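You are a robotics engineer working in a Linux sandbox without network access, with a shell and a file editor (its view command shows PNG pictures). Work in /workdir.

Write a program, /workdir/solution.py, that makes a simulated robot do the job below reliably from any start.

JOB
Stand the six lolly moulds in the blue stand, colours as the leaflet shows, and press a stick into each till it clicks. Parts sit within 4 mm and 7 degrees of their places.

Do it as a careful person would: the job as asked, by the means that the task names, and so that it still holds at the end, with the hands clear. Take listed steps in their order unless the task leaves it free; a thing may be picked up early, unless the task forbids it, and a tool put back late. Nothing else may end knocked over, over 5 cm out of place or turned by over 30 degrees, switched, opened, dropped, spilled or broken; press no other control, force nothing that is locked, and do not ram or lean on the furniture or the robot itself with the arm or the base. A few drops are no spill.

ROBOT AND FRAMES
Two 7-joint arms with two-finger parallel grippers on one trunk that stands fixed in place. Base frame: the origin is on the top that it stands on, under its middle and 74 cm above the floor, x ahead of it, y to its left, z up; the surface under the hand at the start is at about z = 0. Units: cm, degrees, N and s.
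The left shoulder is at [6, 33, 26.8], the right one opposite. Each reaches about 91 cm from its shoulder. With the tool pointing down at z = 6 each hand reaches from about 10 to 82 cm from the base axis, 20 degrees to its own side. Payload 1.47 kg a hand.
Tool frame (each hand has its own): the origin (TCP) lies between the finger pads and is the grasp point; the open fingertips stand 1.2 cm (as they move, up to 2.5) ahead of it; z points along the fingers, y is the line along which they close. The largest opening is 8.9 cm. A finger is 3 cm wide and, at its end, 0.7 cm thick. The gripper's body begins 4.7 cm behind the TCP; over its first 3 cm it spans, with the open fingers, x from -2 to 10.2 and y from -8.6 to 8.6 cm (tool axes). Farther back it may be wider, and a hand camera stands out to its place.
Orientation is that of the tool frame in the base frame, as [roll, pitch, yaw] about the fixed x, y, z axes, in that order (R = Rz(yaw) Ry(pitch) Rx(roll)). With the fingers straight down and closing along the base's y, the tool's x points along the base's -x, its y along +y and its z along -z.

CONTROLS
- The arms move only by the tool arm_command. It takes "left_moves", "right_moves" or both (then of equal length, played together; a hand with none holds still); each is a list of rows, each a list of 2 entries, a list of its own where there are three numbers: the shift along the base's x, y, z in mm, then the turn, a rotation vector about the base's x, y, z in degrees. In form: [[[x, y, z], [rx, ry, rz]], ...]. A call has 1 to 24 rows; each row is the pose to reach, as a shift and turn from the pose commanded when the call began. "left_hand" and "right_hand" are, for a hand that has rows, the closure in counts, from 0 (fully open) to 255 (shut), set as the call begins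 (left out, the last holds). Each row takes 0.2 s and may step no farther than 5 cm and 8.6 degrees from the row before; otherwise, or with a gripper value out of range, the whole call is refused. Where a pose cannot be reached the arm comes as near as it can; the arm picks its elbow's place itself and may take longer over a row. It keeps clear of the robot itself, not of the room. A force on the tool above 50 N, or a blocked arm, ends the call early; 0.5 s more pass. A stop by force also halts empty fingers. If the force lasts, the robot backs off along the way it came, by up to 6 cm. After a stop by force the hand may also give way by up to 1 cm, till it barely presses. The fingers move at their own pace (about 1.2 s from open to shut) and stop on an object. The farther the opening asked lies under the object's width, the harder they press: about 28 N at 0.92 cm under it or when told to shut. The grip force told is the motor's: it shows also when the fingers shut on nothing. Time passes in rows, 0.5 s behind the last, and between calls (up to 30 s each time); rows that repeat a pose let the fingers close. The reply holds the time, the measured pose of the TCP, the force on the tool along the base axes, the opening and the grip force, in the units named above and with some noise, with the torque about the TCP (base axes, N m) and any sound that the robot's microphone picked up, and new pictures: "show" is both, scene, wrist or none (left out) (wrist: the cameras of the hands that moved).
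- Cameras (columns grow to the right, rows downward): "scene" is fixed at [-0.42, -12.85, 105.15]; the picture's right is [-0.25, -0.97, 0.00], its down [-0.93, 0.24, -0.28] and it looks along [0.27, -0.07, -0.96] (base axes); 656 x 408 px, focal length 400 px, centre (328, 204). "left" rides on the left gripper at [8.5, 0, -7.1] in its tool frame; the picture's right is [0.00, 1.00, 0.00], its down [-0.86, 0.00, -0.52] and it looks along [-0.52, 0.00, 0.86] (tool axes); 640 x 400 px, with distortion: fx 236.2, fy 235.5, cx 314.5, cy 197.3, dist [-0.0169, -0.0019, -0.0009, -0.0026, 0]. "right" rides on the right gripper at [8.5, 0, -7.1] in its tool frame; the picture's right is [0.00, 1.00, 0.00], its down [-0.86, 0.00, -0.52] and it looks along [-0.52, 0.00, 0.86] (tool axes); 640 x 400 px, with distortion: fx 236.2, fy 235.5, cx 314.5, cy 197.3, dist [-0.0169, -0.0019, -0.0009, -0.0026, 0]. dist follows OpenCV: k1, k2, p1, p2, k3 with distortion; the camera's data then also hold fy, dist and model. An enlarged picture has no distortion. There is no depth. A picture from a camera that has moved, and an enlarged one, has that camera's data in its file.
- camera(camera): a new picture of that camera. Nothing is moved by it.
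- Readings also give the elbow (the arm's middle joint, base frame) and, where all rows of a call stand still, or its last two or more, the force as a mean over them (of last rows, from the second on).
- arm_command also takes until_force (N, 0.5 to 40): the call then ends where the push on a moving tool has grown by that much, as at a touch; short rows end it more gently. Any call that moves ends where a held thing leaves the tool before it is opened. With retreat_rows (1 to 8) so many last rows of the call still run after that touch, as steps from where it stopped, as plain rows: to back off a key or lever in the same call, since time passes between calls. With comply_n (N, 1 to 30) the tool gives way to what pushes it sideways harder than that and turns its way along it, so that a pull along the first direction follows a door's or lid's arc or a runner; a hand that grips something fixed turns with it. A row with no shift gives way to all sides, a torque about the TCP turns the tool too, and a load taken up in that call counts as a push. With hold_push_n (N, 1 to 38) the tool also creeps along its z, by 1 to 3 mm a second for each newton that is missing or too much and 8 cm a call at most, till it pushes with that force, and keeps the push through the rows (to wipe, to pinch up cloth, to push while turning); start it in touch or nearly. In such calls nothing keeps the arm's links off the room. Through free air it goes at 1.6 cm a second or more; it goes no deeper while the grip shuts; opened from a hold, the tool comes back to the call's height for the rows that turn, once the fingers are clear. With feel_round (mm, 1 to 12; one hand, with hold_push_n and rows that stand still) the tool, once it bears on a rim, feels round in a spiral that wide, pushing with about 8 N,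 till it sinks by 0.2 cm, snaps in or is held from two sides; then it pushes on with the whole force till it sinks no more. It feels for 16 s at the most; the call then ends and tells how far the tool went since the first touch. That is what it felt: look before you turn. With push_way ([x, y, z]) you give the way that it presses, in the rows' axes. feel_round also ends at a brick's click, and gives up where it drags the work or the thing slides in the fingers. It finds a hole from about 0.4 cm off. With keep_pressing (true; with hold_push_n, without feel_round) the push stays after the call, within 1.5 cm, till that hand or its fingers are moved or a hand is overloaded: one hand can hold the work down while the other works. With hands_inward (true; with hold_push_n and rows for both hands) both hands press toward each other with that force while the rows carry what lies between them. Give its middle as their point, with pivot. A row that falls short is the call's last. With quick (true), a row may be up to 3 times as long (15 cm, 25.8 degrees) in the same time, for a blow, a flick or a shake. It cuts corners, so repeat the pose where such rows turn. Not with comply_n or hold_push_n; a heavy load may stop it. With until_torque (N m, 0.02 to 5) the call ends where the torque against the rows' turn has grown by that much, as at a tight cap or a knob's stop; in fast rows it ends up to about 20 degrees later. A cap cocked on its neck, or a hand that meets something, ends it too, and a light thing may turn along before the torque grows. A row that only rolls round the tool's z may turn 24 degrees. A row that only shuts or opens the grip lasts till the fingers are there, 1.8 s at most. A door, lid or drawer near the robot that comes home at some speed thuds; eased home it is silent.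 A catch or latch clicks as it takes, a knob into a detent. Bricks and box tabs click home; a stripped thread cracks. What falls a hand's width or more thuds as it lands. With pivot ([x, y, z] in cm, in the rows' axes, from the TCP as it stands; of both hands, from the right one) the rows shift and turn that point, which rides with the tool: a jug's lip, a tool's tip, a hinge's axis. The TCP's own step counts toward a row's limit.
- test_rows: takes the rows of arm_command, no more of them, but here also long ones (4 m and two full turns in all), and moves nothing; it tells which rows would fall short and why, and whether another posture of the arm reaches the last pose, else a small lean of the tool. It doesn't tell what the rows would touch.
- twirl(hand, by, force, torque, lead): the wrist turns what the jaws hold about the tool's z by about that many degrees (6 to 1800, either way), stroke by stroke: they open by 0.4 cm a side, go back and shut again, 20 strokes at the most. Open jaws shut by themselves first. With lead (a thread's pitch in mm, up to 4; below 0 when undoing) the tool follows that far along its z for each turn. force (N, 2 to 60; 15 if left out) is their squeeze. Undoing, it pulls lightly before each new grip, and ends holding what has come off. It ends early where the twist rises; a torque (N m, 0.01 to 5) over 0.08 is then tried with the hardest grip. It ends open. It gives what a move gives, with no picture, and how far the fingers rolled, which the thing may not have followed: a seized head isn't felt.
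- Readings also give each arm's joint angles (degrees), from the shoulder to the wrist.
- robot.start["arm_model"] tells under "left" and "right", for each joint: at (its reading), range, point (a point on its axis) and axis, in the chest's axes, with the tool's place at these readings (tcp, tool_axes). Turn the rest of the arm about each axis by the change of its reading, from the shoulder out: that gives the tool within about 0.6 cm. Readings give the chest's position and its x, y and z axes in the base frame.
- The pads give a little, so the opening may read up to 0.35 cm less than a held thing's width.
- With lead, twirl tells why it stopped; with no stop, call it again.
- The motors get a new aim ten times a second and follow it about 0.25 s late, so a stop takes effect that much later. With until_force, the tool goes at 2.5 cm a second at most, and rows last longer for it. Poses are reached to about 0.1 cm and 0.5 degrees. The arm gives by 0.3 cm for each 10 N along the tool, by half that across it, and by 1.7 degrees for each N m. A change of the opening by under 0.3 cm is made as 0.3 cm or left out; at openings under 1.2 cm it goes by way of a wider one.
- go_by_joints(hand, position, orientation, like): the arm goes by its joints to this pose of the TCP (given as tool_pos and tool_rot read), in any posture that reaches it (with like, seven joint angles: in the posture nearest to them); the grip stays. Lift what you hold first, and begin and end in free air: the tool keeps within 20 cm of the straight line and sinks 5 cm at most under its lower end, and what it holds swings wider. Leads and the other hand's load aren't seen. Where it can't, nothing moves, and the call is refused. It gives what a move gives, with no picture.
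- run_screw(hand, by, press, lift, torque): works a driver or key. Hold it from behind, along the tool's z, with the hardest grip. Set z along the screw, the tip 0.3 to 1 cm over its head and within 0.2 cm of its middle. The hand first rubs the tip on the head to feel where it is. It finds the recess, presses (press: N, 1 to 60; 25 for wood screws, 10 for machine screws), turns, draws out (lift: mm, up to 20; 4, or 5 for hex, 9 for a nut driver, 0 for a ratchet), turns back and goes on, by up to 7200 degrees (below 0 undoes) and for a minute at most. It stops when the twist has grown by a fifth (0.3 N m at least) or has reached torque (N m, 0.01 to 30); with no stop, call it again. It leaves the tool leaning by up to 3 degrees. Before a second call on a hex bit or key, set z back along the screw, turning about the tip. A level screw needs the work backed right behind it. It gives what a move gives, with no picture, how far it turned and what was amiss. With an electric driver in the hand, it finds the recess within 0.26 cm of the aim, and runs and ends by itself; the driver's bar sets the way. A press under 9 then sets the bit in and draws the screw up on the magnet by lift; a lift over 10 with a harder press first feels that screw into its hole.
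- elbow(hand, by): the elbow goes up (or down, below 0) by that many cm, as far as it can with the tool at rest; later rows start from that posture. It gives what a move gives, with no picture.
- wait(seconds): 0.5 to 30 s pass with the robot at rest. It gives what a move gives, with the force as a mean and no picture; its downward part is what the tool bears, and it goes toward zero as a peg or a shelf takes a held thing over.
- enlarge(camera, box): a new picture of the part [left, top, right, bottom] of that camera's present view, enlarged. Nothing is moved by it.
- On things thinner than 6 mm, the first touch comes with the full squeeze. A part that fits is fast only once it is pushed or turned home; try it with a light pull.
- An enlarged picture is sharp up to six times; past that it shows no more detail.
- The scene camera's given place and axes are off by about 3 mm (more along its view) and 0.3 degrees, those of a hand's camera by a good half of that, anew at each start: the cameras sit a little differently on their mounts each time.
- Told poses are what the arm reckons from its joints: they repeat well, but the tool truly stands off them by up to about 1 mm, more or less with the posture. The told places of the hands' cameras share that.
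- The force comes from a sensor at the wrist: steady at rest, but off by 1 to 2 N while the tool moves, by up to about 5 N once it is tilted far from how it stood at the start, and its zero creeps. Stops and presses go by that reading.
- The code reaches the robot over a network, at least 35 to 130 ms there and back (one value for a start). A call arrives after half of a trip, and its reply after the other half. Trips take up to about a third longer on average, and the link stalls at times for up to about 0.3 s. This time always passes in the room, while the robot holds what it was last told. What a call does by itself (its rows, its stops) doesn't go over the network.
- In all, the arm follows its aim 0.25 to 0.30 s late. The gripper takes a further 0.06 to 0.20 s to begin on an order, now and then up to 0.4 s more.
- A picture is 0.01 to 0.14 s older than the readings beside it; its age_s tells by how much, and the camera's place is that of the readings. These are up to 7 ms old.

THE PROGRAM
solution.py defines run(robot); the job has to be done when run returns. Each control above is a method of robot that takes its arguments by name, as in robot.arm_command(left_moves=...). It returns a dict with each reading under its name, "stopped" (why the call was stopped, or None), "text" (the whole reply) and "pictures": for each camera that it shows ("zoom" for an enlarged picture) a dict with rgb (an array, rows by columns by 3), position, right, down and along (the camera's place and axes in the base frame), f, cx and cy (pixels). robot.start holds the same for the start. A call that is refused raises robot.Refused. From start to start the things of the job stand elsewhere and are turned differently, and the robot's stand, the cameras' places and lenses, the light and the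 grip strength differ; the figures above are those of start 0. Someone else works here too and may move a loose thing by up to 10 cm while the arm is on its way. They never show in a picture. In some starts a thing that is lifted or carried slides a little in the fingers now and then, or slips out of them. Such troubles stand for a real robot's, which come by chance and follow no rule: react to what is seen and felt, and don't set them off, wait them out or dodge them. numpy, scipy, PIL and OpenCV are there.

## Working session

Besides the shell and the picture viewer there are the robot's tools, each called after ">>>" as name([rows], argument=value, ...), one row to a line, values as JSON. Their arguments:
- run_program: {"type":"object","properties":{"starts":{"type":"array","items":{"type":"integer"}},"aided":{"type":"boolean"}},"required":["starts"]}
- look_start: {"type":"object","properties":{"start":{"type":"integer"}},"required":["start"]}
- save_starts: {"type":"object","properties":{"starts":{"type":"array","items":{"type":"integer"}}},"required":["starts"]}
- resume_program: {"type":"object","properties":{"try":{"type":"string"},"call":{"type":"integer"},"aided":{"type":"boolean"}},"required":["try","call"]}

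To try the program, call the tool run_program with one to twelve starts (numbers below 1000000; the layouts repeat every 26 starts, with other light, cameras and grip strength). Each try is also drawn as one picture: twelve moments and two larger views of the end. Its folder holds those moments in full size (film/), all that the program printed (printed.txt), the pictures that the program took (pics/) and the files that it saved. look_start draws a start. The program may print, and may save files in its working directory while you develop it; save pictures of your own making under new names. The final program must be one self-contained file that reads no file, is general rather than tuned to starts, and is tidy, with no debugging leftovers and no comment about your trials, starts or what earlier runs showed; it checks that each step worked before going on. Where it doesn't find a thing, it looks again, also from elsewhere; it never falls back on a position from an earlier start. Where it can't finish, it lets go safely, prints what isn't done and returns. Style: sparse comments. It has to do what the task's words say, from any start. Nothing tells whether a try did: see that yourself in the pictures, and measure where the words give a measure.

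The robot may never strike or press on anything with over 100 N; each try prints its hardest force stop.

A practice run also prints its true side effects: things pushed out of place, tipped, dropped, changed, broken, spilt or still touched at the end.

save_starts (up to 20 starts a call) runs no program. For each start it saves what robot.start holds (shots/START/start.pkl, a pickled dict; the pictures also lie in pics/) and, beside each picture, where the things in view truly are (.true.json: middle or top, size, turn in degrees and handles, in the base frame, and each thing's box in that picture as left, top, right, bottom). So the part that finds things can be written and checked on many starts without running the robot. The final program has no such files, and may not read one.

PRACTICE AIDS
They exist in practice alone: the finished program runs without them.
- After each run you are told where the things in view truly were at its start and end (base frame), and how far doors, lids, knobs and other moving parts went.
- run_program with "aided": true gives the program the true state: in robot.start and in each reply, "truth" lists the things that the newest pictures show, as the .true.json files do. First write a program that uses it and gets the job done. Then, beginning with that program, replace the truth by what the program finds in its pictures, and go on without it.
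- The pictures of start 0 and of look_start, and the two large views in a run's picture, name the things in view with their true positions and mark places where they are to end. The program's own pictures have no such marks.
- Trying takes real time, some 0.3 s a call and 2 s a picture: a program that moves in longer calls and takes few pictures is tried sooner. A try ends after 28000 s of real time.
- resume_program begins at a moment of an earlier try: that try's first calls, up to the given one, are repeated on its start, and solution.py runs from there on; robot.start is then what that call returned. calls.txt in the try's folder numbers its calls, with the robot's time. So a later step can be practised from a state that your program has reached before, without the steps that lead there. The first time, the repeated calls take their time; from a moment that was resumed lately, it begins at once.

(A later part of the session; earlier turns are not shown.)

>>> run_program(starts=[12,39,14,16,17,18,19,21,22,23,25], aided=true)

```text
start 12: the program ran to its end; ended at 73 s after 44 calls; force stops 0; side effects: none; picture: runs/010_start12/film.png
truly, at the start (base frame, cm): lolly stand middle [35.9, -28.3, 1.8], turned -13.0 degrees; carrot lolly mould middle [42.4, 0.1, 4.5], turned 20.0 degrees; mango lolly mould middle [43.7, -10.5, 4.5], turned 134.0 degrees; berry lolly mould middle [43.6, 8.8, 4.5], turned 171.0 degrees; carrot lolly mould middle [19.5, -4.2, 4.0], turned 18.0 degrees; mango lolly mould middle [28.1, 3.9, 4.5], turned 82.0 degrees; berry lolly mould middle [31.5, -9.0, 4.5], turned 114.0 degrees; lolly stick middle [40.6, -48.0, 6.0], turned -91.0 degrees; lolly stick middle [36.9, -53.7, 2.6], turned 106.0 degrees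; lolly stick middle [40.5, -63.0, 6.0], turned -91.0 degrees; lolly stick middle [22.0, -48.6, 2.1], turned -64.0 degrees; lolly stick middle [26.6, -62.2, 2.9], turned 148.0 degrees; lolly stick middle [34.7, -62.6, 2.6], turned -31.0 degrees; white mould tray middle [37.0, -0.9, 0.7], turned -92.0 degrees; smoothie lollies leaflet middle [61.6, -26.9, 13.3], turned -93.0 degrees; white stick tray middle [35.6, -55.4, 3.1], turned -91.0 degrees
truly, at the end (base frame, cm): lolly stand middle [35.9, -28.3, 1.8], turned -13.0 degrees; carrot lolly mould middle [42.4, 0.1, 4.5], turned 20.0 degrees; mango lolly mould middle [43.7, -10.5, 4.5], turned 134.0 degrees; berry lolly mould middle [43.6, 8.8, 4.5], turned 171.0 degrees; carrot lolly mould middle [19.5, -4.2, 4.0], turned 18.0 degrees; mango lolly mould middle [28.1, 3.9, 4.5], turned 82.0 degrees; berry lolly mould middle [31.5, -9.0, 4.5], turned 114.0 degrees; lolly stick middle [40.6, -48.0, 6.0], turned -91.0 degrees; lolly stick middle [36.9, -53.7, 2.6], turned 106.0 degrees; lolly stick middle [40.5, -63.0, 6.0], turned -91.0 degrees; lolly stick middle [22.0, -48.6, 2.1], turned -64.0 degrees; lolly stick middle [26.6, -62.2, 2.9], turned 148.0 degrees; lolly stick middle [34.7, -62.6, 2.6], turned -31.0 degrees; white stick tray middle [35.6, -55.4, 3.1], turned -91.0 degrees; smoothie lollies leaflet middle [61.6, -26.9, 13.3], turned -93.0 degrees

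start 39: the program ran to its end; ended at 79 s after 46 calls; force stops 0; side effects: none; picture: runs/010_start39/film.png
truly, at the start (base frame, cm): lolly stand middle [30.9, -1.5, 1.8], turned -9.0 degrees; carrot lolly mould middle [40.8, 28.5, 4.5], turned -90.0 degrees; mango lolly mould middle [40.8, 21.0, 4.5], turned -90.0 degrees; berry lolly mould middle [42.6, 35.3, 4.5], turned 110.0 degrees; carrot lolly mould middle [30.2, 29.9, 4.5], turned 163.0 degrees; mango lolly mould middle [20.4, 28.2, 4.0], turned -103.0 degrees; berry lolly mould middle [27.7, 35.8, 4.5], turned 172.0 degrees; lolly stick middle [38.7, -19.5, 6.0], turned -86.0 degrees; lolly stick middle [40.8, -30.9, 2.6], turned -118.0 degrees; lolly stick middle [35.7, -35.6, 2.6], turned 167.0 degrees; lolly stick middle [28.8, -20.2, 6.0], turned -86.0 degrees; lolly stick middle [27.5, -27.3, 6.0], turned -118.0 degrees; lolly stick middle [29.8, -35.2, 6.0], turned -86.0 degrees; white stick tray middle [34.3, -27.4, 3.1], turned -86.0 degrees; smoothie lollies leaflet middle [61.8, 6.9, 13.3], turned -88.0 degrees; white mould tray middle [35.8, 28.5, 0.7], turned -90.0 degrees
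truly, at the end (base frame, cm): lolly stand middle [30.9, -1.5, 1.8], turned -9.0 degrees; carrot lolly mould middle [40.8, 28.5, 4.5], turned -90.0 degrees; mango lolly mould middle [40.8, 21.0, 4.5], turned -90.0 degrees; berry lolly mould middle [42.6, 35.3, 4.5], turned 110.0 degrees; carrot lolly mould middle [30.2, 29.9, 4.5], turned 163.0 degrees; mango lolly mould middle [20.4, 28.2, 4.0], turned -103.0 degrees; berry lolly mould middle [27.7, 35.8, 4.5], turned 172.0 degrees; lolly stick middle [38.7, -19.5, 6.0], turned -86.0 degrees; lolly stick middle [40.8, -30.9, 2.6], turned -118.0 degrees; lolly stick middle [35.7, -35.6, 2.6], turned 167.0 degrees; lolly stick middle [28.8, -20.2, 6.0], turned -86.0 degrees; lolly stick middle [27.5, -27.3, 6.0], turned -118.0 degrees; lolly stick middle [29.8, -35.2, 6.0], turned -86.0 degrees; white stick tray middle [34.3, -27.4, 3.1], turned -86.0 degrees; white mould tray middle [35.8, 28.5, 0.7], turned -90.0 degrees

start 14: the program ran to its end; ended at 73 s after 44 calls; force stops 0; side effects: none; picture: runs/010_start14/film.png
truly, at the start (base frame, cm): lolly stand middle [25.1, -28.9, 1.8], turned -85.0 degrees; carrot lolly mould middle [31.2, -2.2, 4.5], turned -93.0 degrees; mango lolly mould middle [31.4, -8.2, 4.5], turned -20.0 degrees; berry lolly mould middle [33.1, 3.1, 4.5], turned 173.0 degrees; carrot lolly mould middle [20.7, -9.1, 4.5], turned -93.0 degrees; mango lolly mould middle [24.4, 5.1, 4.5], turned 138.0 degrees; lolly stick middle [13.0, -48.1, 2.1], turned -105.0 degrees; lolly stick middle [31.1, -49.1, 6.0], turned 83.0 degrees; lolly stick middle [34.6, -61.9, 2.6], turned 172.0 degrees; lolly stick middle [21.0, -49.7, 6.0], turned -87.0 degrees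; lolly stick middle [21.3, -57.2, 6.0], turned -87.0 degrees; lolly stick middle [21.7, -64.7, 6.0], turned -87.0 degrees; smoothie lollies leaflet middle [50.8, -25.2, 13.3], turned -87.0 degrees; white stick tray middle [26.3, -56.9, 3.1], turned -87.0 degrees; white mould tray middle [26.2, -1.9, 0.7], turned -93.0 degrees
truly, at the end (base frame, cm): lolly stand middle [25.1, -28.9, 1.8], turned -85.0 degrees; carrot lolly mould middle [31.2, -2.2, 4.5], turned -93.0 degrees; mango lolly mould middle [31.4, -8.2, 4.5], turned -20.0 degrees; berry lolly mould middle [33.1, 3.1, 4.5], turned 173.0 degrees; carrot lolly mould middle [20.7, -9.1, 4.5], turned -93.0 degrees; mango lolly mould middle [24.4, 5.1, 4.5], turned 138.0 degrees; berry lolly mould middle [12.6, -7.2, 4.0], turned -172.0 degrees; lolly stick middle [13.0, -48.1, 2.1], turned -105.0 degrees; lolly stick middle [31.1, -49.1, 6.0], turned 83.0 degrees; lolly stick middle [34.6, -61.9, 2.6], turned 172.0 degrees; lolly stick middle [21.0, -49.7, 6.0], turned -87.0 degrees; lolly stick middle [21.3, -57.2, 6.0], turned -87.0 degrees; lolly stick middle [21.7, -64.7, 6.0], turned -87.0 degrees; white stick tray middle [26.3, -56.9, 3.1], turned -87.0 degrees; smoothie lollies leaflet middle [50.8, -25.2, 13.3], turned -87.0 degrees

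start 16: the program ran to its end; ended at 75 s after 44 calls; force stops 0; side effects: none; picture: runs/010_start16/film.png
truly, at the start (base frame, cm): lolly stand middle [33.9, -27.6, 1.8], turned 153.0 degrees; carrot lolly mould middle [42.4, -1.5, 4.5], turned -91.0 degrees; mango lolly mould middle [42.3, -9.0, 4.5], turned -91.0 degrees; berry lolly mould middle [44.0, 8.0, 4.5], turned 139.0 degrees; carrot lolly mould middle [37.8, -1.0, 4.5], turned -83.0 degrees; mango lolly mould middle [20.6, 1.5, 4.0], turned -42.0 degrees; berry lolly mould middle [30.3, 3.2, 4.5], turned -132.0 degrees; lolly stick middle [40.0, -49.5, 6.0], turned -95.0 degrees; lolly stick middle [39.4, -57.0, 6.0], turned -95.0 degrees; lolly stick middle [34.8, -66.3, 2.6], turned 1.0 degrees; lolly stick middle [32.1, -45.9, 3.1], turned 83.0 degrees; lolly stick middle [26.0, -50.0, 2.6], turned 63.0 degrees; lolly stick middle [28.8, -63.6, 6.0], turned -95.0 degrees; white mould tray middle [37.4, -1.4, 0.7], turned -91.0 degrees; white stick tray middle [34.4, -56.6, 3.1], turned -95.0 degrees; smoothie lollies leaflet middle [61.6, -33.2, 13.3], turned -95.0 degrees
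truly, at the end (base frame, cm): lolly stand middle [33.9, -27.6, 1.8], turned 153.0 degrees; carrot lolly mould middle [42.4, -1.5, 4.5], turned -91.0 degrees; mango lolly mould middle [42.3, -9.0, 4.5], turned -91.0 degrees; berry lolly mould middle [44.0, 8.0, 4.5], turned 139.0 degrees; carrot lolly mould middle [37.8, -1.0, 4.5], turned -83.0 degrees; mango lolly mould middle [20.6, 1.5, 4.0], turned -42.0 degrees; berry lolly mould middle [30.3, 3.2, 4.5], turned -132.0 degrees; lolly stick middle [40.0, -49.5, 6.0], turned -95.0 degrees; lolly stick middle [39.4, -57.0, 6.0], turned -95.0 degrees; lolly stick middle [34.8, -66.3, 2.6], turned 1.0 degrees; lolly stick middle [32.1, -45.9, 3.1], turned 83.0 degrees; lolly stick middle [26.0, -50.0, 2.6], turned 63.0 degrees; lolly stick middle [28.8, -63.6, 6.0], turned -95.0 degrees; white stick tray middle [34.4, -56.6, 3.1], turned -95.0 degrees; smoothie lollies leaflet middle [61.6, -33.2, 13.3], turned -95.0 degrees

start 17: the program ran to its end; ended at 71 s after 44 calls; force stops 0; side effects: none; picture: runs/010_start17/film.png
truly, at the start (base frame, cm): lolly stand middle [34.0, -32.0, 1.8], turned -20.0 degrees; carrot lolly mould middle [41.9, -0.4, 4.5], turned -86.0 degrees; mango lolly mould middle [44.3, -9.0, 4.5], turned -13.0 degrees; berry lolly mould middle [40.4, 6.7, 4.5], turned 114.0 degrees; carrot lolly mould middle [21.1, -5.1, 4.0], turned 83.0 degrees; mango lolly mould middle [30.1, -2.8, 4.5], turned 110.0 degrees; berry lolly mould middle [38.0, -10.6, 4.5], turned 98.0 degrees; lolly stick middle [21.3, -54.1, 2.1], turned 16.0 degrees; lolly stick middle [40.8, -56.5, 6.0], turned -90.0 degrees; lolly stick middle [40.8, -48.9, 6.0], turned 75.0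 degrees; lolly stick middle [30.8, -49.0, 6.0], turned -90.0 degrees; lolly stick middle [34.0, -55.2, 2.6], turned 160.0 degrees; lolly stick middle [27.6, -61.3, 2.6], turned 15.0 degrees; white mould tray middle [37.0, -0.7, 0.7], turned -86.0 degrees; smoothie lollies leaflet middle [61.7, -31.6, 13.3], turned -87.0 degrees
truly, at the end (base frame, cm): lolly stand middle [34.0, -32.0, 1.8], turned -20.0 degrees; carrot lolly mould middle [41.9, -0.4, 4.5], turned -86.0 degrees; mango lolly mould middle [44.3, -9.0, 4.5], turned -13.0 degrees; berry lolly mould middle [40.4, 6.7, 4.5], turned 114.0 degrees; carrot lolly mould middle [21.1, -5.1, 4.0], turned 83.0 degrees; mango lolly mould middle [30.1, -2.8, 4.5], turned 110.0 degrees; berry lolly mould middle [38.0, -10.6, 4.5], turned 98.0 degrees; lolly stick middle [21.3, -54.1, 2.1], turned 16.0 degrees; lolly stick middle [40.8, -56.5, 6.0], turned -90.0 degrees; lolly stick middle [40.8, -48.9, 6.0], turned 75.0 degrees; lolly stick middle [30.8, -49.0, 6.0], turned -90.0 degrees; lolly stick middle [34.0, -55.2, 2.6], turned 160.0 degrees; lolly stick middle [27.6, -61.3, 2.6], turned 15.0 degrees; white stick tray middle [35.8, -56.5, 3.1], turned -90.0 degrees; smoothie lollies leaflet middle [61.7, -31.6, 13.3], turned -87.0 degrees

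start 18: the program ran to its end; ended at 73 s after 44 calls; force stops 0; side effects: none; picture: runs/010_start18/film.png
truly, at the start (base frame, cm): lolly stand middle [36.4, -28.5, 1.8], turned -92.0 degrees; carrot lolly mould middle [40.6, -1.1, 4.5], turned -87.0 degrees; mango lolly mould middle [45.0, -8.4, 4.5], turned -94.0 degrees; berry lolly mould middle [40.2, 6.4, 4.5], turned -87.0 degrees; carrot lolly mould middle [33.8, 4.3, 4.5], turned -55.0 degrees; mango lolly mould middle [27.1, 3.5, 4.5], turned -137.0 degrees; berry lolly mould middle [33.7, -3.4, 4.5], turned 5.0 degrees; lolly stick middle [39.7, -47.9, 6.0], turned -88.0 degrees; lolly stick middle [39.9, -55.4, 6.0], turned -88.0 degrees; lolly stick middle [40.1, -62.9, 6.0], turned -88.0 degrees; lolly stick middle [25.2, -46.5, 2.6], turned 107.0 degrees; lolly stick middle [27.3, -53.6, 2.6], turned -169.0 degrees; lolly stick middle [23.0, -63.7, 2.8], turned -51.0 degrees; white mould tray middle [35.6, -1.4, 0.7], turned -87.0 degrees; white stick tray middle [34.9, -55.5, 3.1], turned -88.0 degrees; smoothie lollies leaflet middle [62.6, -30.1, 13.3], turned -89.0 degrees
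truly, at the end (base frame, cm): lolly stand middle [36.4, -28.5, 1.8], turned -92.0 degrees; carrot lolly mould middle [40.6, -1.1, 4.5], turned -87.0 degrees; mango lolly mould middle [45.0, -8.4, 4.5], turned -94.0 degrees; berry lolly mould middle [40.2, 6.4, 4.5], turned -87.0 degrees; carrot lolly mould middle [33.8, 4.3, 4.5], turned -55.0 degrees; mango lolly mould middle [27.1, 3.5, 4.5], turned -137.0 degrees; berry lolly mould middle [33.7, -3.4, 4.5], turned 5.0 degrees; lolly stick middle [39.7, -47.9, 6.0], turned -88.0 degrees; lolly stick middle [39.9, -55.4, 6.0], turned -88.0 degrees; lolly stick middle [40.1, -62.9, 6.0], turned -88.0 degrees; lolly stick middle [25.2, -46.5, 2.6], turned 107.0 degrees; lolly stick middle [27.3, -53.6, 2.6], turned -169.0 degrees; lolly stick middle [23.0, -63.7, 2.8], turned -51.0 degrees; white stick tray middle [34.9, -55.5, 3.1], turned -88.0 degrees; smoothie lollies leaflet middle [62.6, -30.1, 13.3], turned -89.0 degrees

start 19: the program ran to its end; ended at 71 s after 44 calls; force stops 0; side effects: none; picture: runs/010_start19/film.png
truly, at the start (base frame, cm): lolly stand middle [38.9, -28.6, 1.8], turned -78.0 degrees; carrot lolly mould middle [45.2, -1.3, 4.5], turned 94.0 degrees; mango lolly mould middle [41.1, -9.0, 4.5], turned -90.0 degrees; berry lolly mould middle [44.0, 7.9, 4.5], turned -131.0 degrees; carrot lolly mould middle [34.1, -8.3, 4.5], turned 1.0 degrees; mango lolly mould middle [20.6, 0.7, 4.0], turned -155.0 degrees; berry lolly mould middle [38.0, 2.0, 4.5], turned 61.0 degrees; lolly stick middle [43.5, -48.9, 2.5], turned 151.0 degrees; lolly stick middle [37.3, -57.0, 2.6], turned -23.0 degrees; lolly stick middle [35.8, -65.7, 2.5], turned -41.0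 degrees; lolly stick middle [22.4, -52.4, 2.1], turned -39.0 degrees; lolly stick middle [30.8, -56.5, 6.0], turned -90.0 degrees; lolly stick middle [26.7, -62.6, 2.6], turned 123.0 degrees; white mould tray middle [36.1, -1.5, 0.7], turned -90.0 degrees; smoothie lollies leaflet middle [61.1, -26.3, 13.3], turned -87.0 degrees; white stick tray middle [35.8, -56.5, 3.1], turned -90.0 degrees
truly, at the end (base frame, cm): lolly stand middle [38.9, -28.6, 1.8], turned -78.0 degrees; carrot lolly mould middle [45.2, -1.3, 4.5], turned 94.0 degrees; mango lolly mould middle [41.1, -9.0, 4.5], turned -90.0 degrees; berry lolly mould middle [44.0, 7.9, 4.5], turned -131.0 degrees; carrot lolly mould middle [34.1, -8.3, 4.5], turned 1.0 degrees; mango lolly mould middle [20.6, 0.7, 4.0], turned -155.0 degrees; berry lolly mould middle [38.0, 2.0, 4.5], turned 61.0 degrees; lolly stick middle [43.5, -48.9, 2.5], turned 151.0 degrees; lolly stick middle [37.3, -57.0, 2.6], turned -23.0 degrees; lolly stick middle [35.8, -65.7, 2.5], turned -41.0 degrees; lolly stick middle [22.4, -52.4, 2.1], turned -39.0 degrees; lolly stick middle [30.8, -56.5, 6.0], turned -90.0 degrees; lolly stick middle [26.7, -62.6, 2.6], turned 123.0 degrees; white stick tray middle [35.8, -56.5, 3.1], turned -90.0 degrees; smoothie lollies leaflet middle [61.1, -26.3, 13.3], turned -87.0 degrees

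start 21: the program ran to its end; ended at 71 s after 44 calls; force stops 0; side effects: none; picture: runs/010_start21/film.png
truly, at the start (base frame, cm): lolly stand middle [38.4, -19.4, 1.8], turned -83.0 degrees; carrot lolly mould middle [42.4, 6.5, 4.5], turned 77.0 degrees; mango lolly mould middle [25.7, -6.9, 4.0], turned -41.0 degrees; berry lolly mould middle [43.5, 19.8, 4.5], turned -37.0 degrees; carrot lolly mould middle [19.4, 0.1, 4.0], turned -88.0 degrees; mango lolly mould middle [37.3, 0.1, 4.5], turned -7.0 degrees; berry lolly mould middle [19.1, 9.0, 4.0], turned -25.0 degrees; lolly stick middle [37.7, -37.0, 2.6], turned 99.0 degrees; lolly stick middle [37.3, -46.6, 2.6], turned -45.0 degrees; lolly stick middle [40.8, -54.0, 6.0], turned -90.0 degrees; lolly stick middle [22.1, -39.0, 2.1], turned -17.0 degrees; lolly stick middle [30.8, -46.5, 6.0], turned -90.0 degrees; lolly stick middle [26.2, -55.6, 2.5], turned 57.0 degrees; white stick tray middle [35.8, -46.5, 3.1], turned -90.0 degrees; smoothie lollies leaflet middle [60.0, -17.3, 13.3], turned -89.0 degrees; white mould tray middle [36.5, 10.3, 0.7], turned -88.0 degrees
truly, at the end (base frame, cm): lolly stand middle [38.4, -19.4, 1.8], turned -83.0 degrees; carrot lolly mould middle [42.4, 6.5, 4.5], turned 77.0 degrees; mango lolly mould middle [25.7, -6.9, 4.0], turned -41.0 degrees; berry lolly mould middle [43.5, 19.8, 4.5], turned -37.0 degrees; carrot lolly mould middle [19.4, 0.1, 4.0], turned -88.0 degrees; mango lolly mould middle [37.3, 0.1, 4.5], turned -7.0 degrees; berry lolly mould middle [19.1, 9.0, 4.0], turned -25.0 degrees; lolly stick middle [37.7, -37.0, 2.6], turned 99.0 degrees; lolly stick middle [37.3, -46.6, 2.6], turned -45.0 degrees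; lolly stick middle [40.8, -54.0, 6.0], turned -90.0 degrees; lolly stick middle [22.1, -39.0, 2.1], turned -17.0 degrees; lolly stick middle [30.8, -46.5, 6.0], turned -90.0 degrees; lolly stick middle [26.2, -55.6, 2.5], turned 57.0 degrees; white stick tray middle [35.8, -46.5, 3.1], turned -90.0 degrees; smoothie lollies leaflet middle [60.0, -17.3, 13.3], turned -89.0 degrees; white mould tray middle [36.5, 10.3, 0.7], turned -88.0 degrees

start 22: the program ran to its end; ended at 72 s after 44 calls; force stops 0; side effects: none; picture: runs/010_start22/film.png
truly, at the start (base frame, cm): lolly stand middle [37.8, -29.0, 1.8], turned -90.0 degrees; carrot lolly mould middle [42.1, -3.6, 4.5], turned 176.0 degrees; mango lolly mould middle [25.5, -18.4, 4.0], turned -140.0 degrees; berry lolly mould middle [40.8, 6.0, 4.5], turned -90.0 degrees; carrot lolly mould middle [27.6, -7.0, 4.5], turned -16.0 degrees; mango lolly mould middle [19.5, 1.1, 4.0], turned 94.0 degrees; berry lolly mould middle [35.3, -3.7, 4.5], turned 154.0 degrees; lolly stick middle [36.6, -47.4, 2.5], turned 139.0 degrees; lolly stick middle [42.5, -54.2, 2.5], turned 80.0 degrees; lolly stick middle [37.2, -65.1, 2.6], turned -143.0 degrees; lolly stick middle [43.8, -45.4, 2.7], turned -180.0 degrees; lolly stick middle [26.0, -54.1, 2.7], turned -91.0 degrees; lolly stick middle [30.8, -64.0, 6.0], turned -90.0 degrees; white mould tray middle [35.8, -1.5, 0.7], turned -90.0 degrees; white stick tray middle [35.8, -56.5, 3.1], turned -90.0 degrees; smoothie lollies leaflet middle [60.1, -22.2, 13.3], turned -90.0 degrees
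truly, at the end (base frame, cm): lolly stand middle [37.8, -29.0, 1.8], turned -90.0 degrees; carrot lolly mould middle [42.1, -3.6, 4.5], turned 176.0 degrees; mango lolly mould middle [25.5, -18.4, 4.0], turned -140.0 degrees; berry lolly mould middle [40.8, 6.0, 4.5], turned -90.0 degrees; carrot lolly mould middle [27.6, -7.0, 4.5], turned -16.0 degrees; mango lolly mould middle [19.5, 1.1, 4.0], turned 94.0 degrees; berry lolly mould middle [35.3, -3.7, 4.5], turned 154.0 degrees; lolly stick middle [36.6, -47.4, 2.5], turned 139.0 degrees; lolly stick middle [42.5, -54.2, 2.5], turned 80.0 degrees; lolly stick middle [37.2, -65.1, 2.6], turned -143.0 degrees; lolly stick middle [43.8, -45.4, 2.7], turned -180.0 degrees; lolly stick middle [26.0, -54.1, 2.7], turned -91.0 degrees; lolly stick middle [30.8, -64.0, 6.0], turned -90.0 degrees; white stick tray middle [35.8, -56.5, 3.1], turned -90.0 degrees; smoothie lollies leaflet middle [60.1, -22.2, 13.3], turned -90.0 degrees

start 23: the program ran to its end; ended at 72 s after 44 calls; force stops 0; side effects: none; picture: runs/010_start23/film.png
truly, at the start (base frame, cm): lolly stand middle [34.5, -27.6, 1.8], turned 13.0 degrees; carrot lolly mould middle [40.8, -1.5, 4.5], turned -90.0 degrees; mango lolly mould middle [44.0, -8.2, 4.5], turned 65.0 degrees; berry lolly mould middle [44.0, 5.7, 4.5], turned -163.0 degrees; carrot lolly mould middle [34.5, -5.4, 4.5], turned -88.0 degrees; mango lolly mould middle [29.1, 2.6, 4.5], turned 25.0 degrees; berry lolly mould middle [19.4, 1.5, 4.0], turned -108.0 degrees; lolly stick middle [28.5, -60.1, 2.6], turned -7.0 degrees; lolly stick middle [37.8, -55.3, 2.6], turned -176.0 degrees; lolly stick middle [40.8, -64.0, 6.0], turned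 -90.0 degrees; lolly stick middle [34.1, -47.3, 2.6], turned 71.0 degrees; lolly stick middle [21.9, -52.2, 2.1], turned -11.0 degrees; lolly stick middle [33.1, -67.6, 2.7], turned 0.0 degrees; white mould tray middle [35.8, -1.5, 0.7], turned -90.0 degrees; white stick tray middle [35.8, -56.5, 3.1], turned -90.0 degrees; smoothie lollies leaflet middle [59.2, -29.7, 13.3], turned -87.0 degrees
truly, at the end (base frame, cm): lolly stand middle [34.5, -27.6, 1.8], turned 13.0 degrees; carrot lolly mould middle [40.8, -1.5, 4.5], turned -90.0 degrees; mango lolly mould middle [44.0, -8.2, 4.5], turned 65.0 degrees; berry lolly mould middle [44.0, 5.7, 4.5], turned -163.0 degrees; carrot lolly mould middle [34.5, -5.4, 4.5], turned -88.0 degrees; mango lolly mould middle [29.1, 2.6, 4.5], turned 25.0 degrees; berry lolly mould middle [19.4, 1.5, 4.0], turned -108.0 degrees; lolly stick middle [28.5, -60.1, 2.6], turned -7.0 degrees; lolly stick middle [37.8, -55.3, 2.6], turned -176.0 degrees; lolly stick middle [40.8, -64.0, 6.0], turned -90.0 degrees; lolly stick middle [34.1, -47.3, 2.6], turned 71.0 degrees; lolly stick middle [21.9, -52.2, 2.1], turned -11.0 degrees; lolly stick middle [33.1, -67.6, 2.7], turned 0.0 degrees; white stick tray middle [35.8, -56.5, 3.1], turned -90.0 degrees; smoothie lollies leaflet middle [59.2, -29.7, 13.3], turned -87.0 degrees

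start 25: the program ran to its end; ended at 74 s after 44 calls; force stops 0; side effects: none; picture: runs/010_start25/film.png
truly, at the start (base frame, cm): lolly stand middle [37.7, -28.6, 1.8], turned -87.0 degrees; carrot lolly mould middle [40.0, -2.2, 4.5], turned 177.0 degrees; mango lolly mould middle [40.8, -9.0, 4.5], turned -90.0 degrees; berry lolly mould middle [40.8, 6.0, 4.5], turned -90.0 degrees; carrot lolly mould middle [30.1, -2.8, 4.5], turned -46.0 degrees; mango lolly mould middle [20.5, 5.8, 4.0], turned 17.0 degrees; berry lolly mould middle [20.1, -9.6, 4.0], turned 47.0 degrees; lolly stick middle [21.9, -49.8, 1.8], turned 62.0 degrees; lolly stick middle [40.7, -53.5, 2.6], turned -126.0 degrees; lolly stick middle [36.5, -63.9, 2.6], turned -50.0 degrees; lolly stick middle [33.4, -46.5, 2.6], turned 47.0 degrees; lolly stick middle [34.4, -57.2, 2.6], turned 10.0 degrees; lolly stick middle [26.9, -64.6, 2.6], turned 52.0 degrees; white mould tray middle [35.8, -1.5, 0.7], turned -90.0 degrees; smoothie lollies leaflet middle [61.9, -25.9, 13.3], turned -90.0 degrees; white stick tray middle [35.8, -56.5, 3.1], turned -90.0 degrees
truly, at the end (base frame, cm): lolly stand middle [37.7, -28.6, 1.8], turned -87.0 degrees; carrot lolly mould middle [40.0, -2.2, 4.5], turned 177.0 degrees; mango lolly mould middle [40.8, -9.0, 4.5], turned -90.0 degrees; berry lolly mould middle [40.8, 6.0, 4.5], turned -90.0 degrees; carrot lolly mould middle [30.1, -2.8, 4.5], turned -46.0 degrees; mango lolly mould middle [20.5, 5.8, 4.0], turned 17.0 degrees; berry lolly mould middle [20.1, -9.6, 4.0], turned 47.0 degrees; lolly stick middle [21.9, -49.8, 1.8], turned 62.0 degrees; lolly stick middle [40.7, -53.5, 2.6], turned -126.0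 degrees; lolly stick middle [36.5, -63.9, 2.6], turned -50.0 degrees; lolly stick middle [33.4, -46.5, 2.6], turned 47.0 degrees; lolly stick middle [34.4, -57.2, 2.6], turned 10.0 degrees; lolly stick middle [26.9, -64.6, 2.6], turned 52.0 degrees; white stick tray middle [35.8, -56.5, 3.1], turned -90.0 degrees; smoothie lollies leaflet middle [61.9, -25.9, 13.3], turned -90.0 degrees
```

```bash
cd /workdir && ls && cat dev/p1_core.py && cat dev/rect.py dev/sheet.py
```

```text
dev
mont.py
pics
runs
shots
solution.py
start0
summ.py
viz
"""Stands six lolly moulds in the stand as the leaflet shows and clicks a stick into each.

Lengths are in cm and angles in degrees. Poses are 4x4 matrices in the base frame.
"""
import itertools
from functools import cached_property

import cv2
import numpy as np
from numpy.linalg import inv, norm
from scipy import ndimage
from scipy.spatial.transform import Rotation


class Setback(Exception):
    """A step did not work and may be tried again."""


# ---------------------------------------------------------------- geometry

def pose(axes=np.eye(3), at=(0, 0, 0)):
    m = np.eye(4)
    m[:3, :3], m[:3, 3] = axes, at
    return m


def shift(x=0.0, y=0.0, z=0.0):
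    return pose(at=(x, y, z))


def turn(axis, angle):
    c, s = np.cos(np.radians(angle)), np.sin(np.radians(angle))
    i, j = {"x": (1, 2), "y": (2, 0), "z": (0, 1)}[axis]
    m = np.eye(4)
    m[i, i], m[i, j], m[j, i], m[j, j] = c, -s, s, c
    return m


def twist(step):
    return pose(Rotation.from_rotvec(step[3:]).as_matrix(), step[:3])


def apply(m, points):
    return np.asarray(points, float) @ m[:3, :3].T + m[:3, 3]


def unit(v):
    return np.asarray(v, float) / norm(v)


def frame(x, z, at=(0, 0, 0)):
    z = unit(z)
    y = unit(np.cross(z, x))
    return pose(np.column_stack([np.cross(y, z), y, z]), at)


def wrap(angle, period=360):
    return (angle + period / 2) % period - period / 2


def heading(v):
    return np.degrees(np.arctan2(v[1], v[0]))


def ray(angle):
    return turn("z", angle)[:3, 0]


def tilt(m):
    return np.degrees(np.arccos(np.clip(m[2, 2], -1, 1)))


def gap(a, b):
    return norm(a[:3, 3] - b[:3, 3])


def angle_between(a, b):
    return np.degrees(np.arccos(np.clip((np.trace(a[:3, :3].T @ b[:3, :3]) - 1) / 2, -1, 1)))


def flat(x, y, yaw, z=0.0):
    return shift(x, y, z) @ turn("z", yaw)


DOWN = turn("x", 180)
HALF_TURN = turn("z", 180)


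def swing_and_spin(tool):
    """Splits a tool's orientation into its lean from straight down and its turn about itself."""
    axis = np.cross((0, 0, -1), tool[:3, 2])
    swing = axis / max(norm(axis), 1e-9) * np.arctan2(norm(axis), -tool[2, 2])
    return swing, heading(Rotation.from_rotvec(-swing).apply(tool[:3, 0]))


def outline(length, width, radius, z, per_corner=4):
    """A rectangle with rounded corners at height z."""
    points = []
    for k, (sx, sy) in enumerate(((1, 1), (-1, 1), (-1, -1), (1, -1))):
        for a in np.radians(90 * k + np.linspace(0, 90, per_corner)):
            points.append((sx * (length / 2 - radius) + radius * np.cos(a),
                           sy * (width / 2 - radius) + radius * np.sin(a), z))
    return np.array(points)


def loft(*sections):
    return np.vstack([outline(*s) for s in sections])


def corners(box):
    return np.array(list(itertools.product(*np.reshape(box, (3, 2)))), float)


def lattice(box, pitch):
    axes = [np.linspace(a, b, int(np.ceil((b - a) / pitch)) + 1) for a, b in np.reshape(box, (3, 2))]
    return np.stack(np.meshgrid(*axes, indexing="ij"), -1).reshape(-1, 3)


def along_loop(loop, pitch):
    """Evenly spaced points on a closed polygon, with their directions."""
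    edges = np.roll(loop, -1, 0) - loop
    lengths = np.maximum(norm(edges, axis=1), 1e-9)
    ends = np.cumsum(lengths)
    count = max(int(ends[-1] / pitch), 4)
    s = (np.arange(count) + 0.5) * ends[-1] / count
    k = np.searchsorted(ends, s)
    ways = edges[k] / lengths[k, None]
    return loop[k] + ways * (s - ends[k] + lengths[k])[:, None], ways


# ---------------------------------------------------------------- the hand

OPEN = 8.9


def fingertip(width):
    """How far the fingertips stand ahead of the TCP at this opening."""
    return np.sqrt(5.47 ** 2 - (width / 2 - 0.9) ** 2) - 2.97


def hand_boxes(width):
    """The hand's half at y > 0, as boxes (x0, x1, y0, y1, z0, z1) in the tool frame."""
    w, t = width / 2, fingertip(width)
    elbow = 6.0 + 0.6 * w
    return np.array([
        (-1.6, 1.6, w, w + 0.72, t - 4.3, t),
        (-0.85, 0.85, w, w + 1.38, t - 4.3, t - 0.8),
        (-1.4, 1.4, w, w + 1.8, t - 5.2, t - 4.1),
        (-1.0, 1.0, w + 1.0, w + 3.2, t - 6.5, t - 4.9),
        (-1.4, 1.4, min(w, 1.8), max(w + 1.8, 3.2), -5.0, t - 4.6),
        (-1.2, 1.2, w + 2.0, elbow, -9.0, t - 5.8),
        (-2.6, 2.6, 0, 5.2, -7.0, -4.6),
        (-3.9, 3.9, 0, 5.2, -26.0, -6.0),
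        (-6.2, -3.0, 0, 2.2, -14.0, -7.4),
        (3.0, 10.4, 0, 2.2, -12.0, -5.6)])


# ---------------------------------------------------------------- the arms

class Arm:
    def __init__(self, robot, name, readings):
        self.robot, self.name, self.readings = robot, name, readings
        self.shoulder = np.array(robot.start["arm_model"][name]["point"][0][:2], float)
        self.aim = self.tool
        self.mount_error = np.zeros(3)
        self.holding = False
        self.sounds = ""

    @property
    def tool(self):
        axes = Rotation.from_euler("xyz", self.readings[self.name + "_tool_rot"], degrees=True)
        return pose(axes.as_matrix(), self.readings[self.name + "_tool_pos"])

    @property
    def width(self):
        return self.readings[self.name + "_width"]

    @property
    def squeeze(self):
        return self.readings[self.name + "_finger_force"]

    @property
    def force(self):
        return np.array(self.readings[self.name + "_contact_force"], float)

    def bearing(self, m):
        return heading(m[:2, 3] - self.shoulder)

    def radius(self, m):
        return norm(m[:2, 3] - self.shoulder)

    def wrist_turn(self, tool):
        """The last joint's approximate angle from its middle at this pose."""
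        return wrap(swing_and_spin(tool)[1] - self.bearing(tool))

    def rows(self, poses):
        return [[(10 * (m[:3, 3] - self.aim[:3, 3])).tolist(),
                 Rotation.from_matrix(m[:3, :3] @ self.aim[:3, :3].T).as_rotvec(degrees=True).tolist()]
                for m in poses]

    def play(self, poses, width=None, loaded=False, **options):
        """Moves through the poses. Returns why it stopped early, or None."""
        if width is not None:
            options[self.name + "_hand"] = int(np.clip(round(255 * (1 - width / 8.95)), 0, 255))
        self.sounds = ""
        for first in range(0, len(poses), 21):
            part = poses[first:first + 21]
            reply = self.robot.arm_command(**{self.name + "_moves": self.rows(part)}, **options)
            self.readings.update(reply)
            self.sounds += " ".join(s for s in reply["text"].splitlines() if s.startswith("heard"))
            if reply["stopped"]:
                self.aim = self.tool
                return reply["stopped"]
            self.aim = part[-1].copy()
            if not loaded:
                if gap(self.aim, self.tool) > 0.6 or angle_between(self.aim, self.tool) > 3:
                    self.aim = self.tool
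                    return "the arm fell short"
                self.aim = blend(self.aim, self.tool, 0.3)
        return None

    def line(self, goal, step=4.0, **options):
        count = int(max(gap(self.aim, goal) / step, angle_between(self.aim, goal) / 7.5)) + 1
        return self.play([blend(self.aim, goal, k / count) for k in range(1, count + 1)], **options)

    def arc(self, start, goal):
        """Poses that swing round the shoulder and keep the wrist off its stop."""
        joint = self.readings[self.name + "_joint angles"][6] * (1 if self.name == "left" else -1)
        a = np.array([self.bearing(start), self.radius(start), start[2, 3],
                      joint + wrap(self.wrist_turn(start) - joint), *swing_and_spin(start)[0]])
        b = np.array([self.bearing(goal), self.radius(goal), goal[2, 3],
                      self.wrist_turn(goal), *swing_and_spin(goal)[0]])
        d = b - a
        length = norm((np.radians(d[0]) * max(a[1], b[1]), d[1], d[2]))
        angle = abs(d[0] + d[3]) + np.degrees(norm(d[4:]))
        count = int(1.25 * max(length / (3.2 if self.holding else 4.4), angle / 8.0)) + 1
        poses = []
        for t in np.arange(1, count + 1) / count:
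            c = a + d * (t - 0.04 * np.sin(2 * np.pi * t) * 0.95)
            place = (*(self.shoulder + c[1] * ray(c[0])[:2]), c[2])
            poses.append(twist(np.r_[place, c[4:]]) @ turn("z", c[0] + c[3]) @ DOWN)
        return poses

    def swing(self, goal, **options):
        return self.play(self.arc(self.aim, goal), **options)

    def grip(self, width):
        return self.play([self.aim], width=width, loaded=True)

    def picture(self):
        return View(self.robot.camera(camera=self.name)["pictures"][self.name], self)


def blend(a, b, t):
    way = Rotation.from_matrix(b[:3, :3] @ a[:3, :3].T).as_rotvec()
    return pose(Rotation.from_rotvec(way * t).as_matrix() @ a[:3, :3], a[:3, 3] + (b[:3, 3] - a[:3, 3]) * t)

import json,numpy as np,cv2
from PIL import Image
def load(f):
    c=json.load(open(f[:-4]+'.json')); c={k:np.array(v) if isinstance(v,list) else v for k,v in c.items()}; c['rgb']=np.array(Image.open(f).convert('RGB')); return c
def proj(c,P):
    d=P-c['position']; z=d@c['along']; x=d@c['right']/z; y=d@c['down']/z
    if 'dist' in c:
        k1,k2,p1,p2,k3=c['dist']; r=x*x+y*y; s=1+k1*r+k2*r*r
        x,y=x*s+2*p1*x*y+p2*(r+2*x*x),y*s+p1*(r+2*y*y)+2*p2*x*y
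    return c['cx']+c['f']*x,c['cy']+c.get('fy',c['f'])*y
def rect(f,o,ex,ey,xr,yr,s=40,gamma=.6,grid=1):
    c=load(f); X,Y=np.meshgrid(np.arange(xr[0],xr[1],1/s),np.arange(yr[0],yr[1],1/s))
    u,v=proj(c,np.array(o)+X[...,None]*np.array(ex)+Y[...,None]*np.array(ey))
    im=cv2.remap(c['rgb'],(u-.5).astype('f4'),(v-.5).astype('f4'),cv2.INTER_CUBIC); im=(255*(im/255)**gamma).astype('u1')
    o=im.copy()
    for x in np.arange(np.ceil(xr[0]),xr[1],grid):
        cv2.line(o,(int(round((x-xr[0])*s)),0),(int(round((x-xr[0])*s)),im.shape[0]),(255,0,0),1); cv2.putText(im,'%g'%x,(int((x-xr[0])*s)+2,12),0,.4,(255,255,0))
    for y in np.arange(np.ceil(yr[0]),yr[1],grid):
        cv2.line(o,(0,int(round((y-yr[0])*s))),(im.shape[1],int(round((y-yr[0])*s))),(255,0,0),1); cv2.putText(im,'%g'%y,(2,int((y-yr[0])*s)-2),0,.4,(255,255,0))
    return cv2.addWeighted(im,.7,o,.3,0)
import sys,pickle,numpy as np,cv2
from PIL import Image
def sheet(ims,out,n=4,w=380):
    h=int(w*400/640); S=np.zeros((h*((len(ims)+n-1)//n),w*n,3),'u1')
    for k,i in enumerate(ims):
        s=min(w/i.shape[1],h/i.shape[0]); i=cv2.resize(i,(int(i.shape[1]*s),int(i.shape[0]*s)),interpolation=cv2.INTER_AREA)
        S[k//n*h:k//n*h+i.shape[0],k%n*w:k%n*w+i.shape[1]]=i
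    Image.fromarray(S).save(out)
if __name__=='__main__':
    d=pickle.load(open(sys.argv[1],'rb')); sheet([l['pic']['rgb'] for l in d['log']],'viz/a.png'); print([(l['tag'],l['pic']['rgb'].shape[:2],l['pic']['f']) for l in d['log']])
```

```bash
cd /workdir && sed -n '/^def run/,$p' solution.py | head -120; grep -l STOP runs/0{08,09,10}_*/printed.txt; cat summ.py | head -40
```

```text
def run(robot):
    rd=dict(robot.start); L,R=Arm(robot,'left',rd),Arm(robot,'right',rd)
    for t in robot.start['truth']: TR[(t['name'],round(t['centre'][0]),round(t['centre'][1]))]=t
    def at(a,az,r,z,lean): return flat(*(a.shoulder+r*ray(az)[:2]),az,z)@turn('y',-lean)@DOWN
    def go(a,m):
        s=a.swing(m)
        if s: print('STOP',a.name,m[:3,3].round(1),s,rd[a.name+'_joint angles'])
    for a in (L,R):
        m=a.aim.copy(); m[2,3]=38; a.line(m); m[:2,3]=a.shoulder+28*ray(a.bearing(m))[:2]; a.line(m); snap(a,'fingers',[110,205,530,400])
    def at2(a,az,r,z,lean,yaw): return flat(*(a.shoulder+r*ray(az)[:2]),yaw,z)@turn('y',-lean)@DOWN
    az=L.bearing(L.aim)
    go(L,at2(L,az,30,40,12,az+15)); snap(L,'far')
    go(L,at2(L,az,34,38,52,az)); snap(L,'far')
    go(L,at(L,-15,20,40,0))
    for az,r,lean,yaw in ((-40,34,15,-10),(0,34,50,0),(35,40,50,25),(45,40,15,10)):
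        go(R,at2(R,az,r,39,lean,yaw)); snap(R,'far')
    def get(n): return [t for k,t in TR.items() if n in k[0]]
    lf=get('leaflet')[0]; F=flat(*lf['centre'][:2],lf['yaw'])
    go(R,at(R,R.bearing(F),34,36,55)); zoom(R,'leaflet',apply(F,[(-22,-10,0),(22,-10,0),(-22,6,27),(22,6,27)]))
    ms=np.array([t['centre'] for t in get('lolly mould')]); c=(ms.max(0)+ms.min(0))/2
    a=R if R.radius(pose(at=c))<60 else L
    if a is L: go(R,at(R,-30,30,36,0))
    for dy,lean in ((-70,22),(70,22),(0,0)):
        go(a,lookpose([c[0],c[1],4],36,a.bearing(pose(at=c))+dy,lean)); zoom(a,'moulds',corners((ms[:,0].min()-3,ms[:,0].max()+3,ms[:,1].min()-3,ms[:,1].max()+3,0,9)))
    if a is L: go(L,at(L,10,22,40,0))
    st=get('stand')[0]; S=flat(*st['centre'][:2],st['yaw'])
    go(R,lookpose(S[:3,3],32,R.bearing(S),10)); zoom(R,'stand',apply(S,corners((-12,12,-8,8,0,4))))
    ks=np.array([t['centre'] for t in get('lolly stick')]+[t['centre'] for t in get('stick tray')]); c=(ks.max(0)+ks.min(0))/2
    for dy,lean in ((-125,26),(0,0),(0,26),(125,26)):
        go(R,lookpose([c[0],c[1],3],36,R.bearing(pose(at=c))+dy,lean)); zoom(R,'sticks',corners((ks[:,0].min()-6,ks[:,0].max()+6,ks[:,1].min()-6,ks[:,1].max()+6,1,6)))
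    R.line(shift(0,0,2)@R.aim)
    if 14<len(LOG) and L.tool[2,3]>0 and abs(lf['yaw']+42)<3:
        go(R,at2(R,40,36,25,-25,30)); snap(R,'mast'); go(R,at2(R,60,26,25,-25,-40)); snap(R,'mast')
    pickle.dump(dict(log=LOG,truth=list(TR.values())),open('data.pkl','wb'))
import json,pickle,numpy as np
for s in range(26):
    d=pickle.load(open(f'shots/{s}/start.pkl','rb'))
    T={}
    for c in ['scene','left','right']:
        for t in json.load(open(f'shots/{s}/pics/000_{c}.true.json'))['things']:
            T[(t['name'],tuple(t['centre']))]=t
    print('=====',s,'L',d['left_tool_pos'],d['left_tool_rot'],'R',d['right_tool_pos'],d['right_tool_rot'],'cam',d['pictures']['scene']['position'],d['pictures']['scene']['f'],d['pictures']['scene']['rgb'].shape)
    for k in sorted(T):
        t=T[k]
        if 'mould' in t['name'] and 'tray' not in t['name'] or 'lolly stick'==t['name']: continue
        print('  ',t['name'],t['centre'],t['size'],t['yaw'],t['tilt'])
    print('   M',[(t['name'][:3],*t['centre'],t['yaw'],t['tilt']) for k,t in sorted(T.items()) if 'lolly mould' in t['name']], set(tuple(t['size']) for k,t in T.items() if 'lolly mould' in t['name']))
    print('   S',[(*t['centre'],t['yaw'],t['tilt']) for k,t in sorted(T.items()) if 'lolly stick'==t['name']], set(tuple(t['size']) for k,t in T.items() if 'lolly stick' in t['name']))
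```

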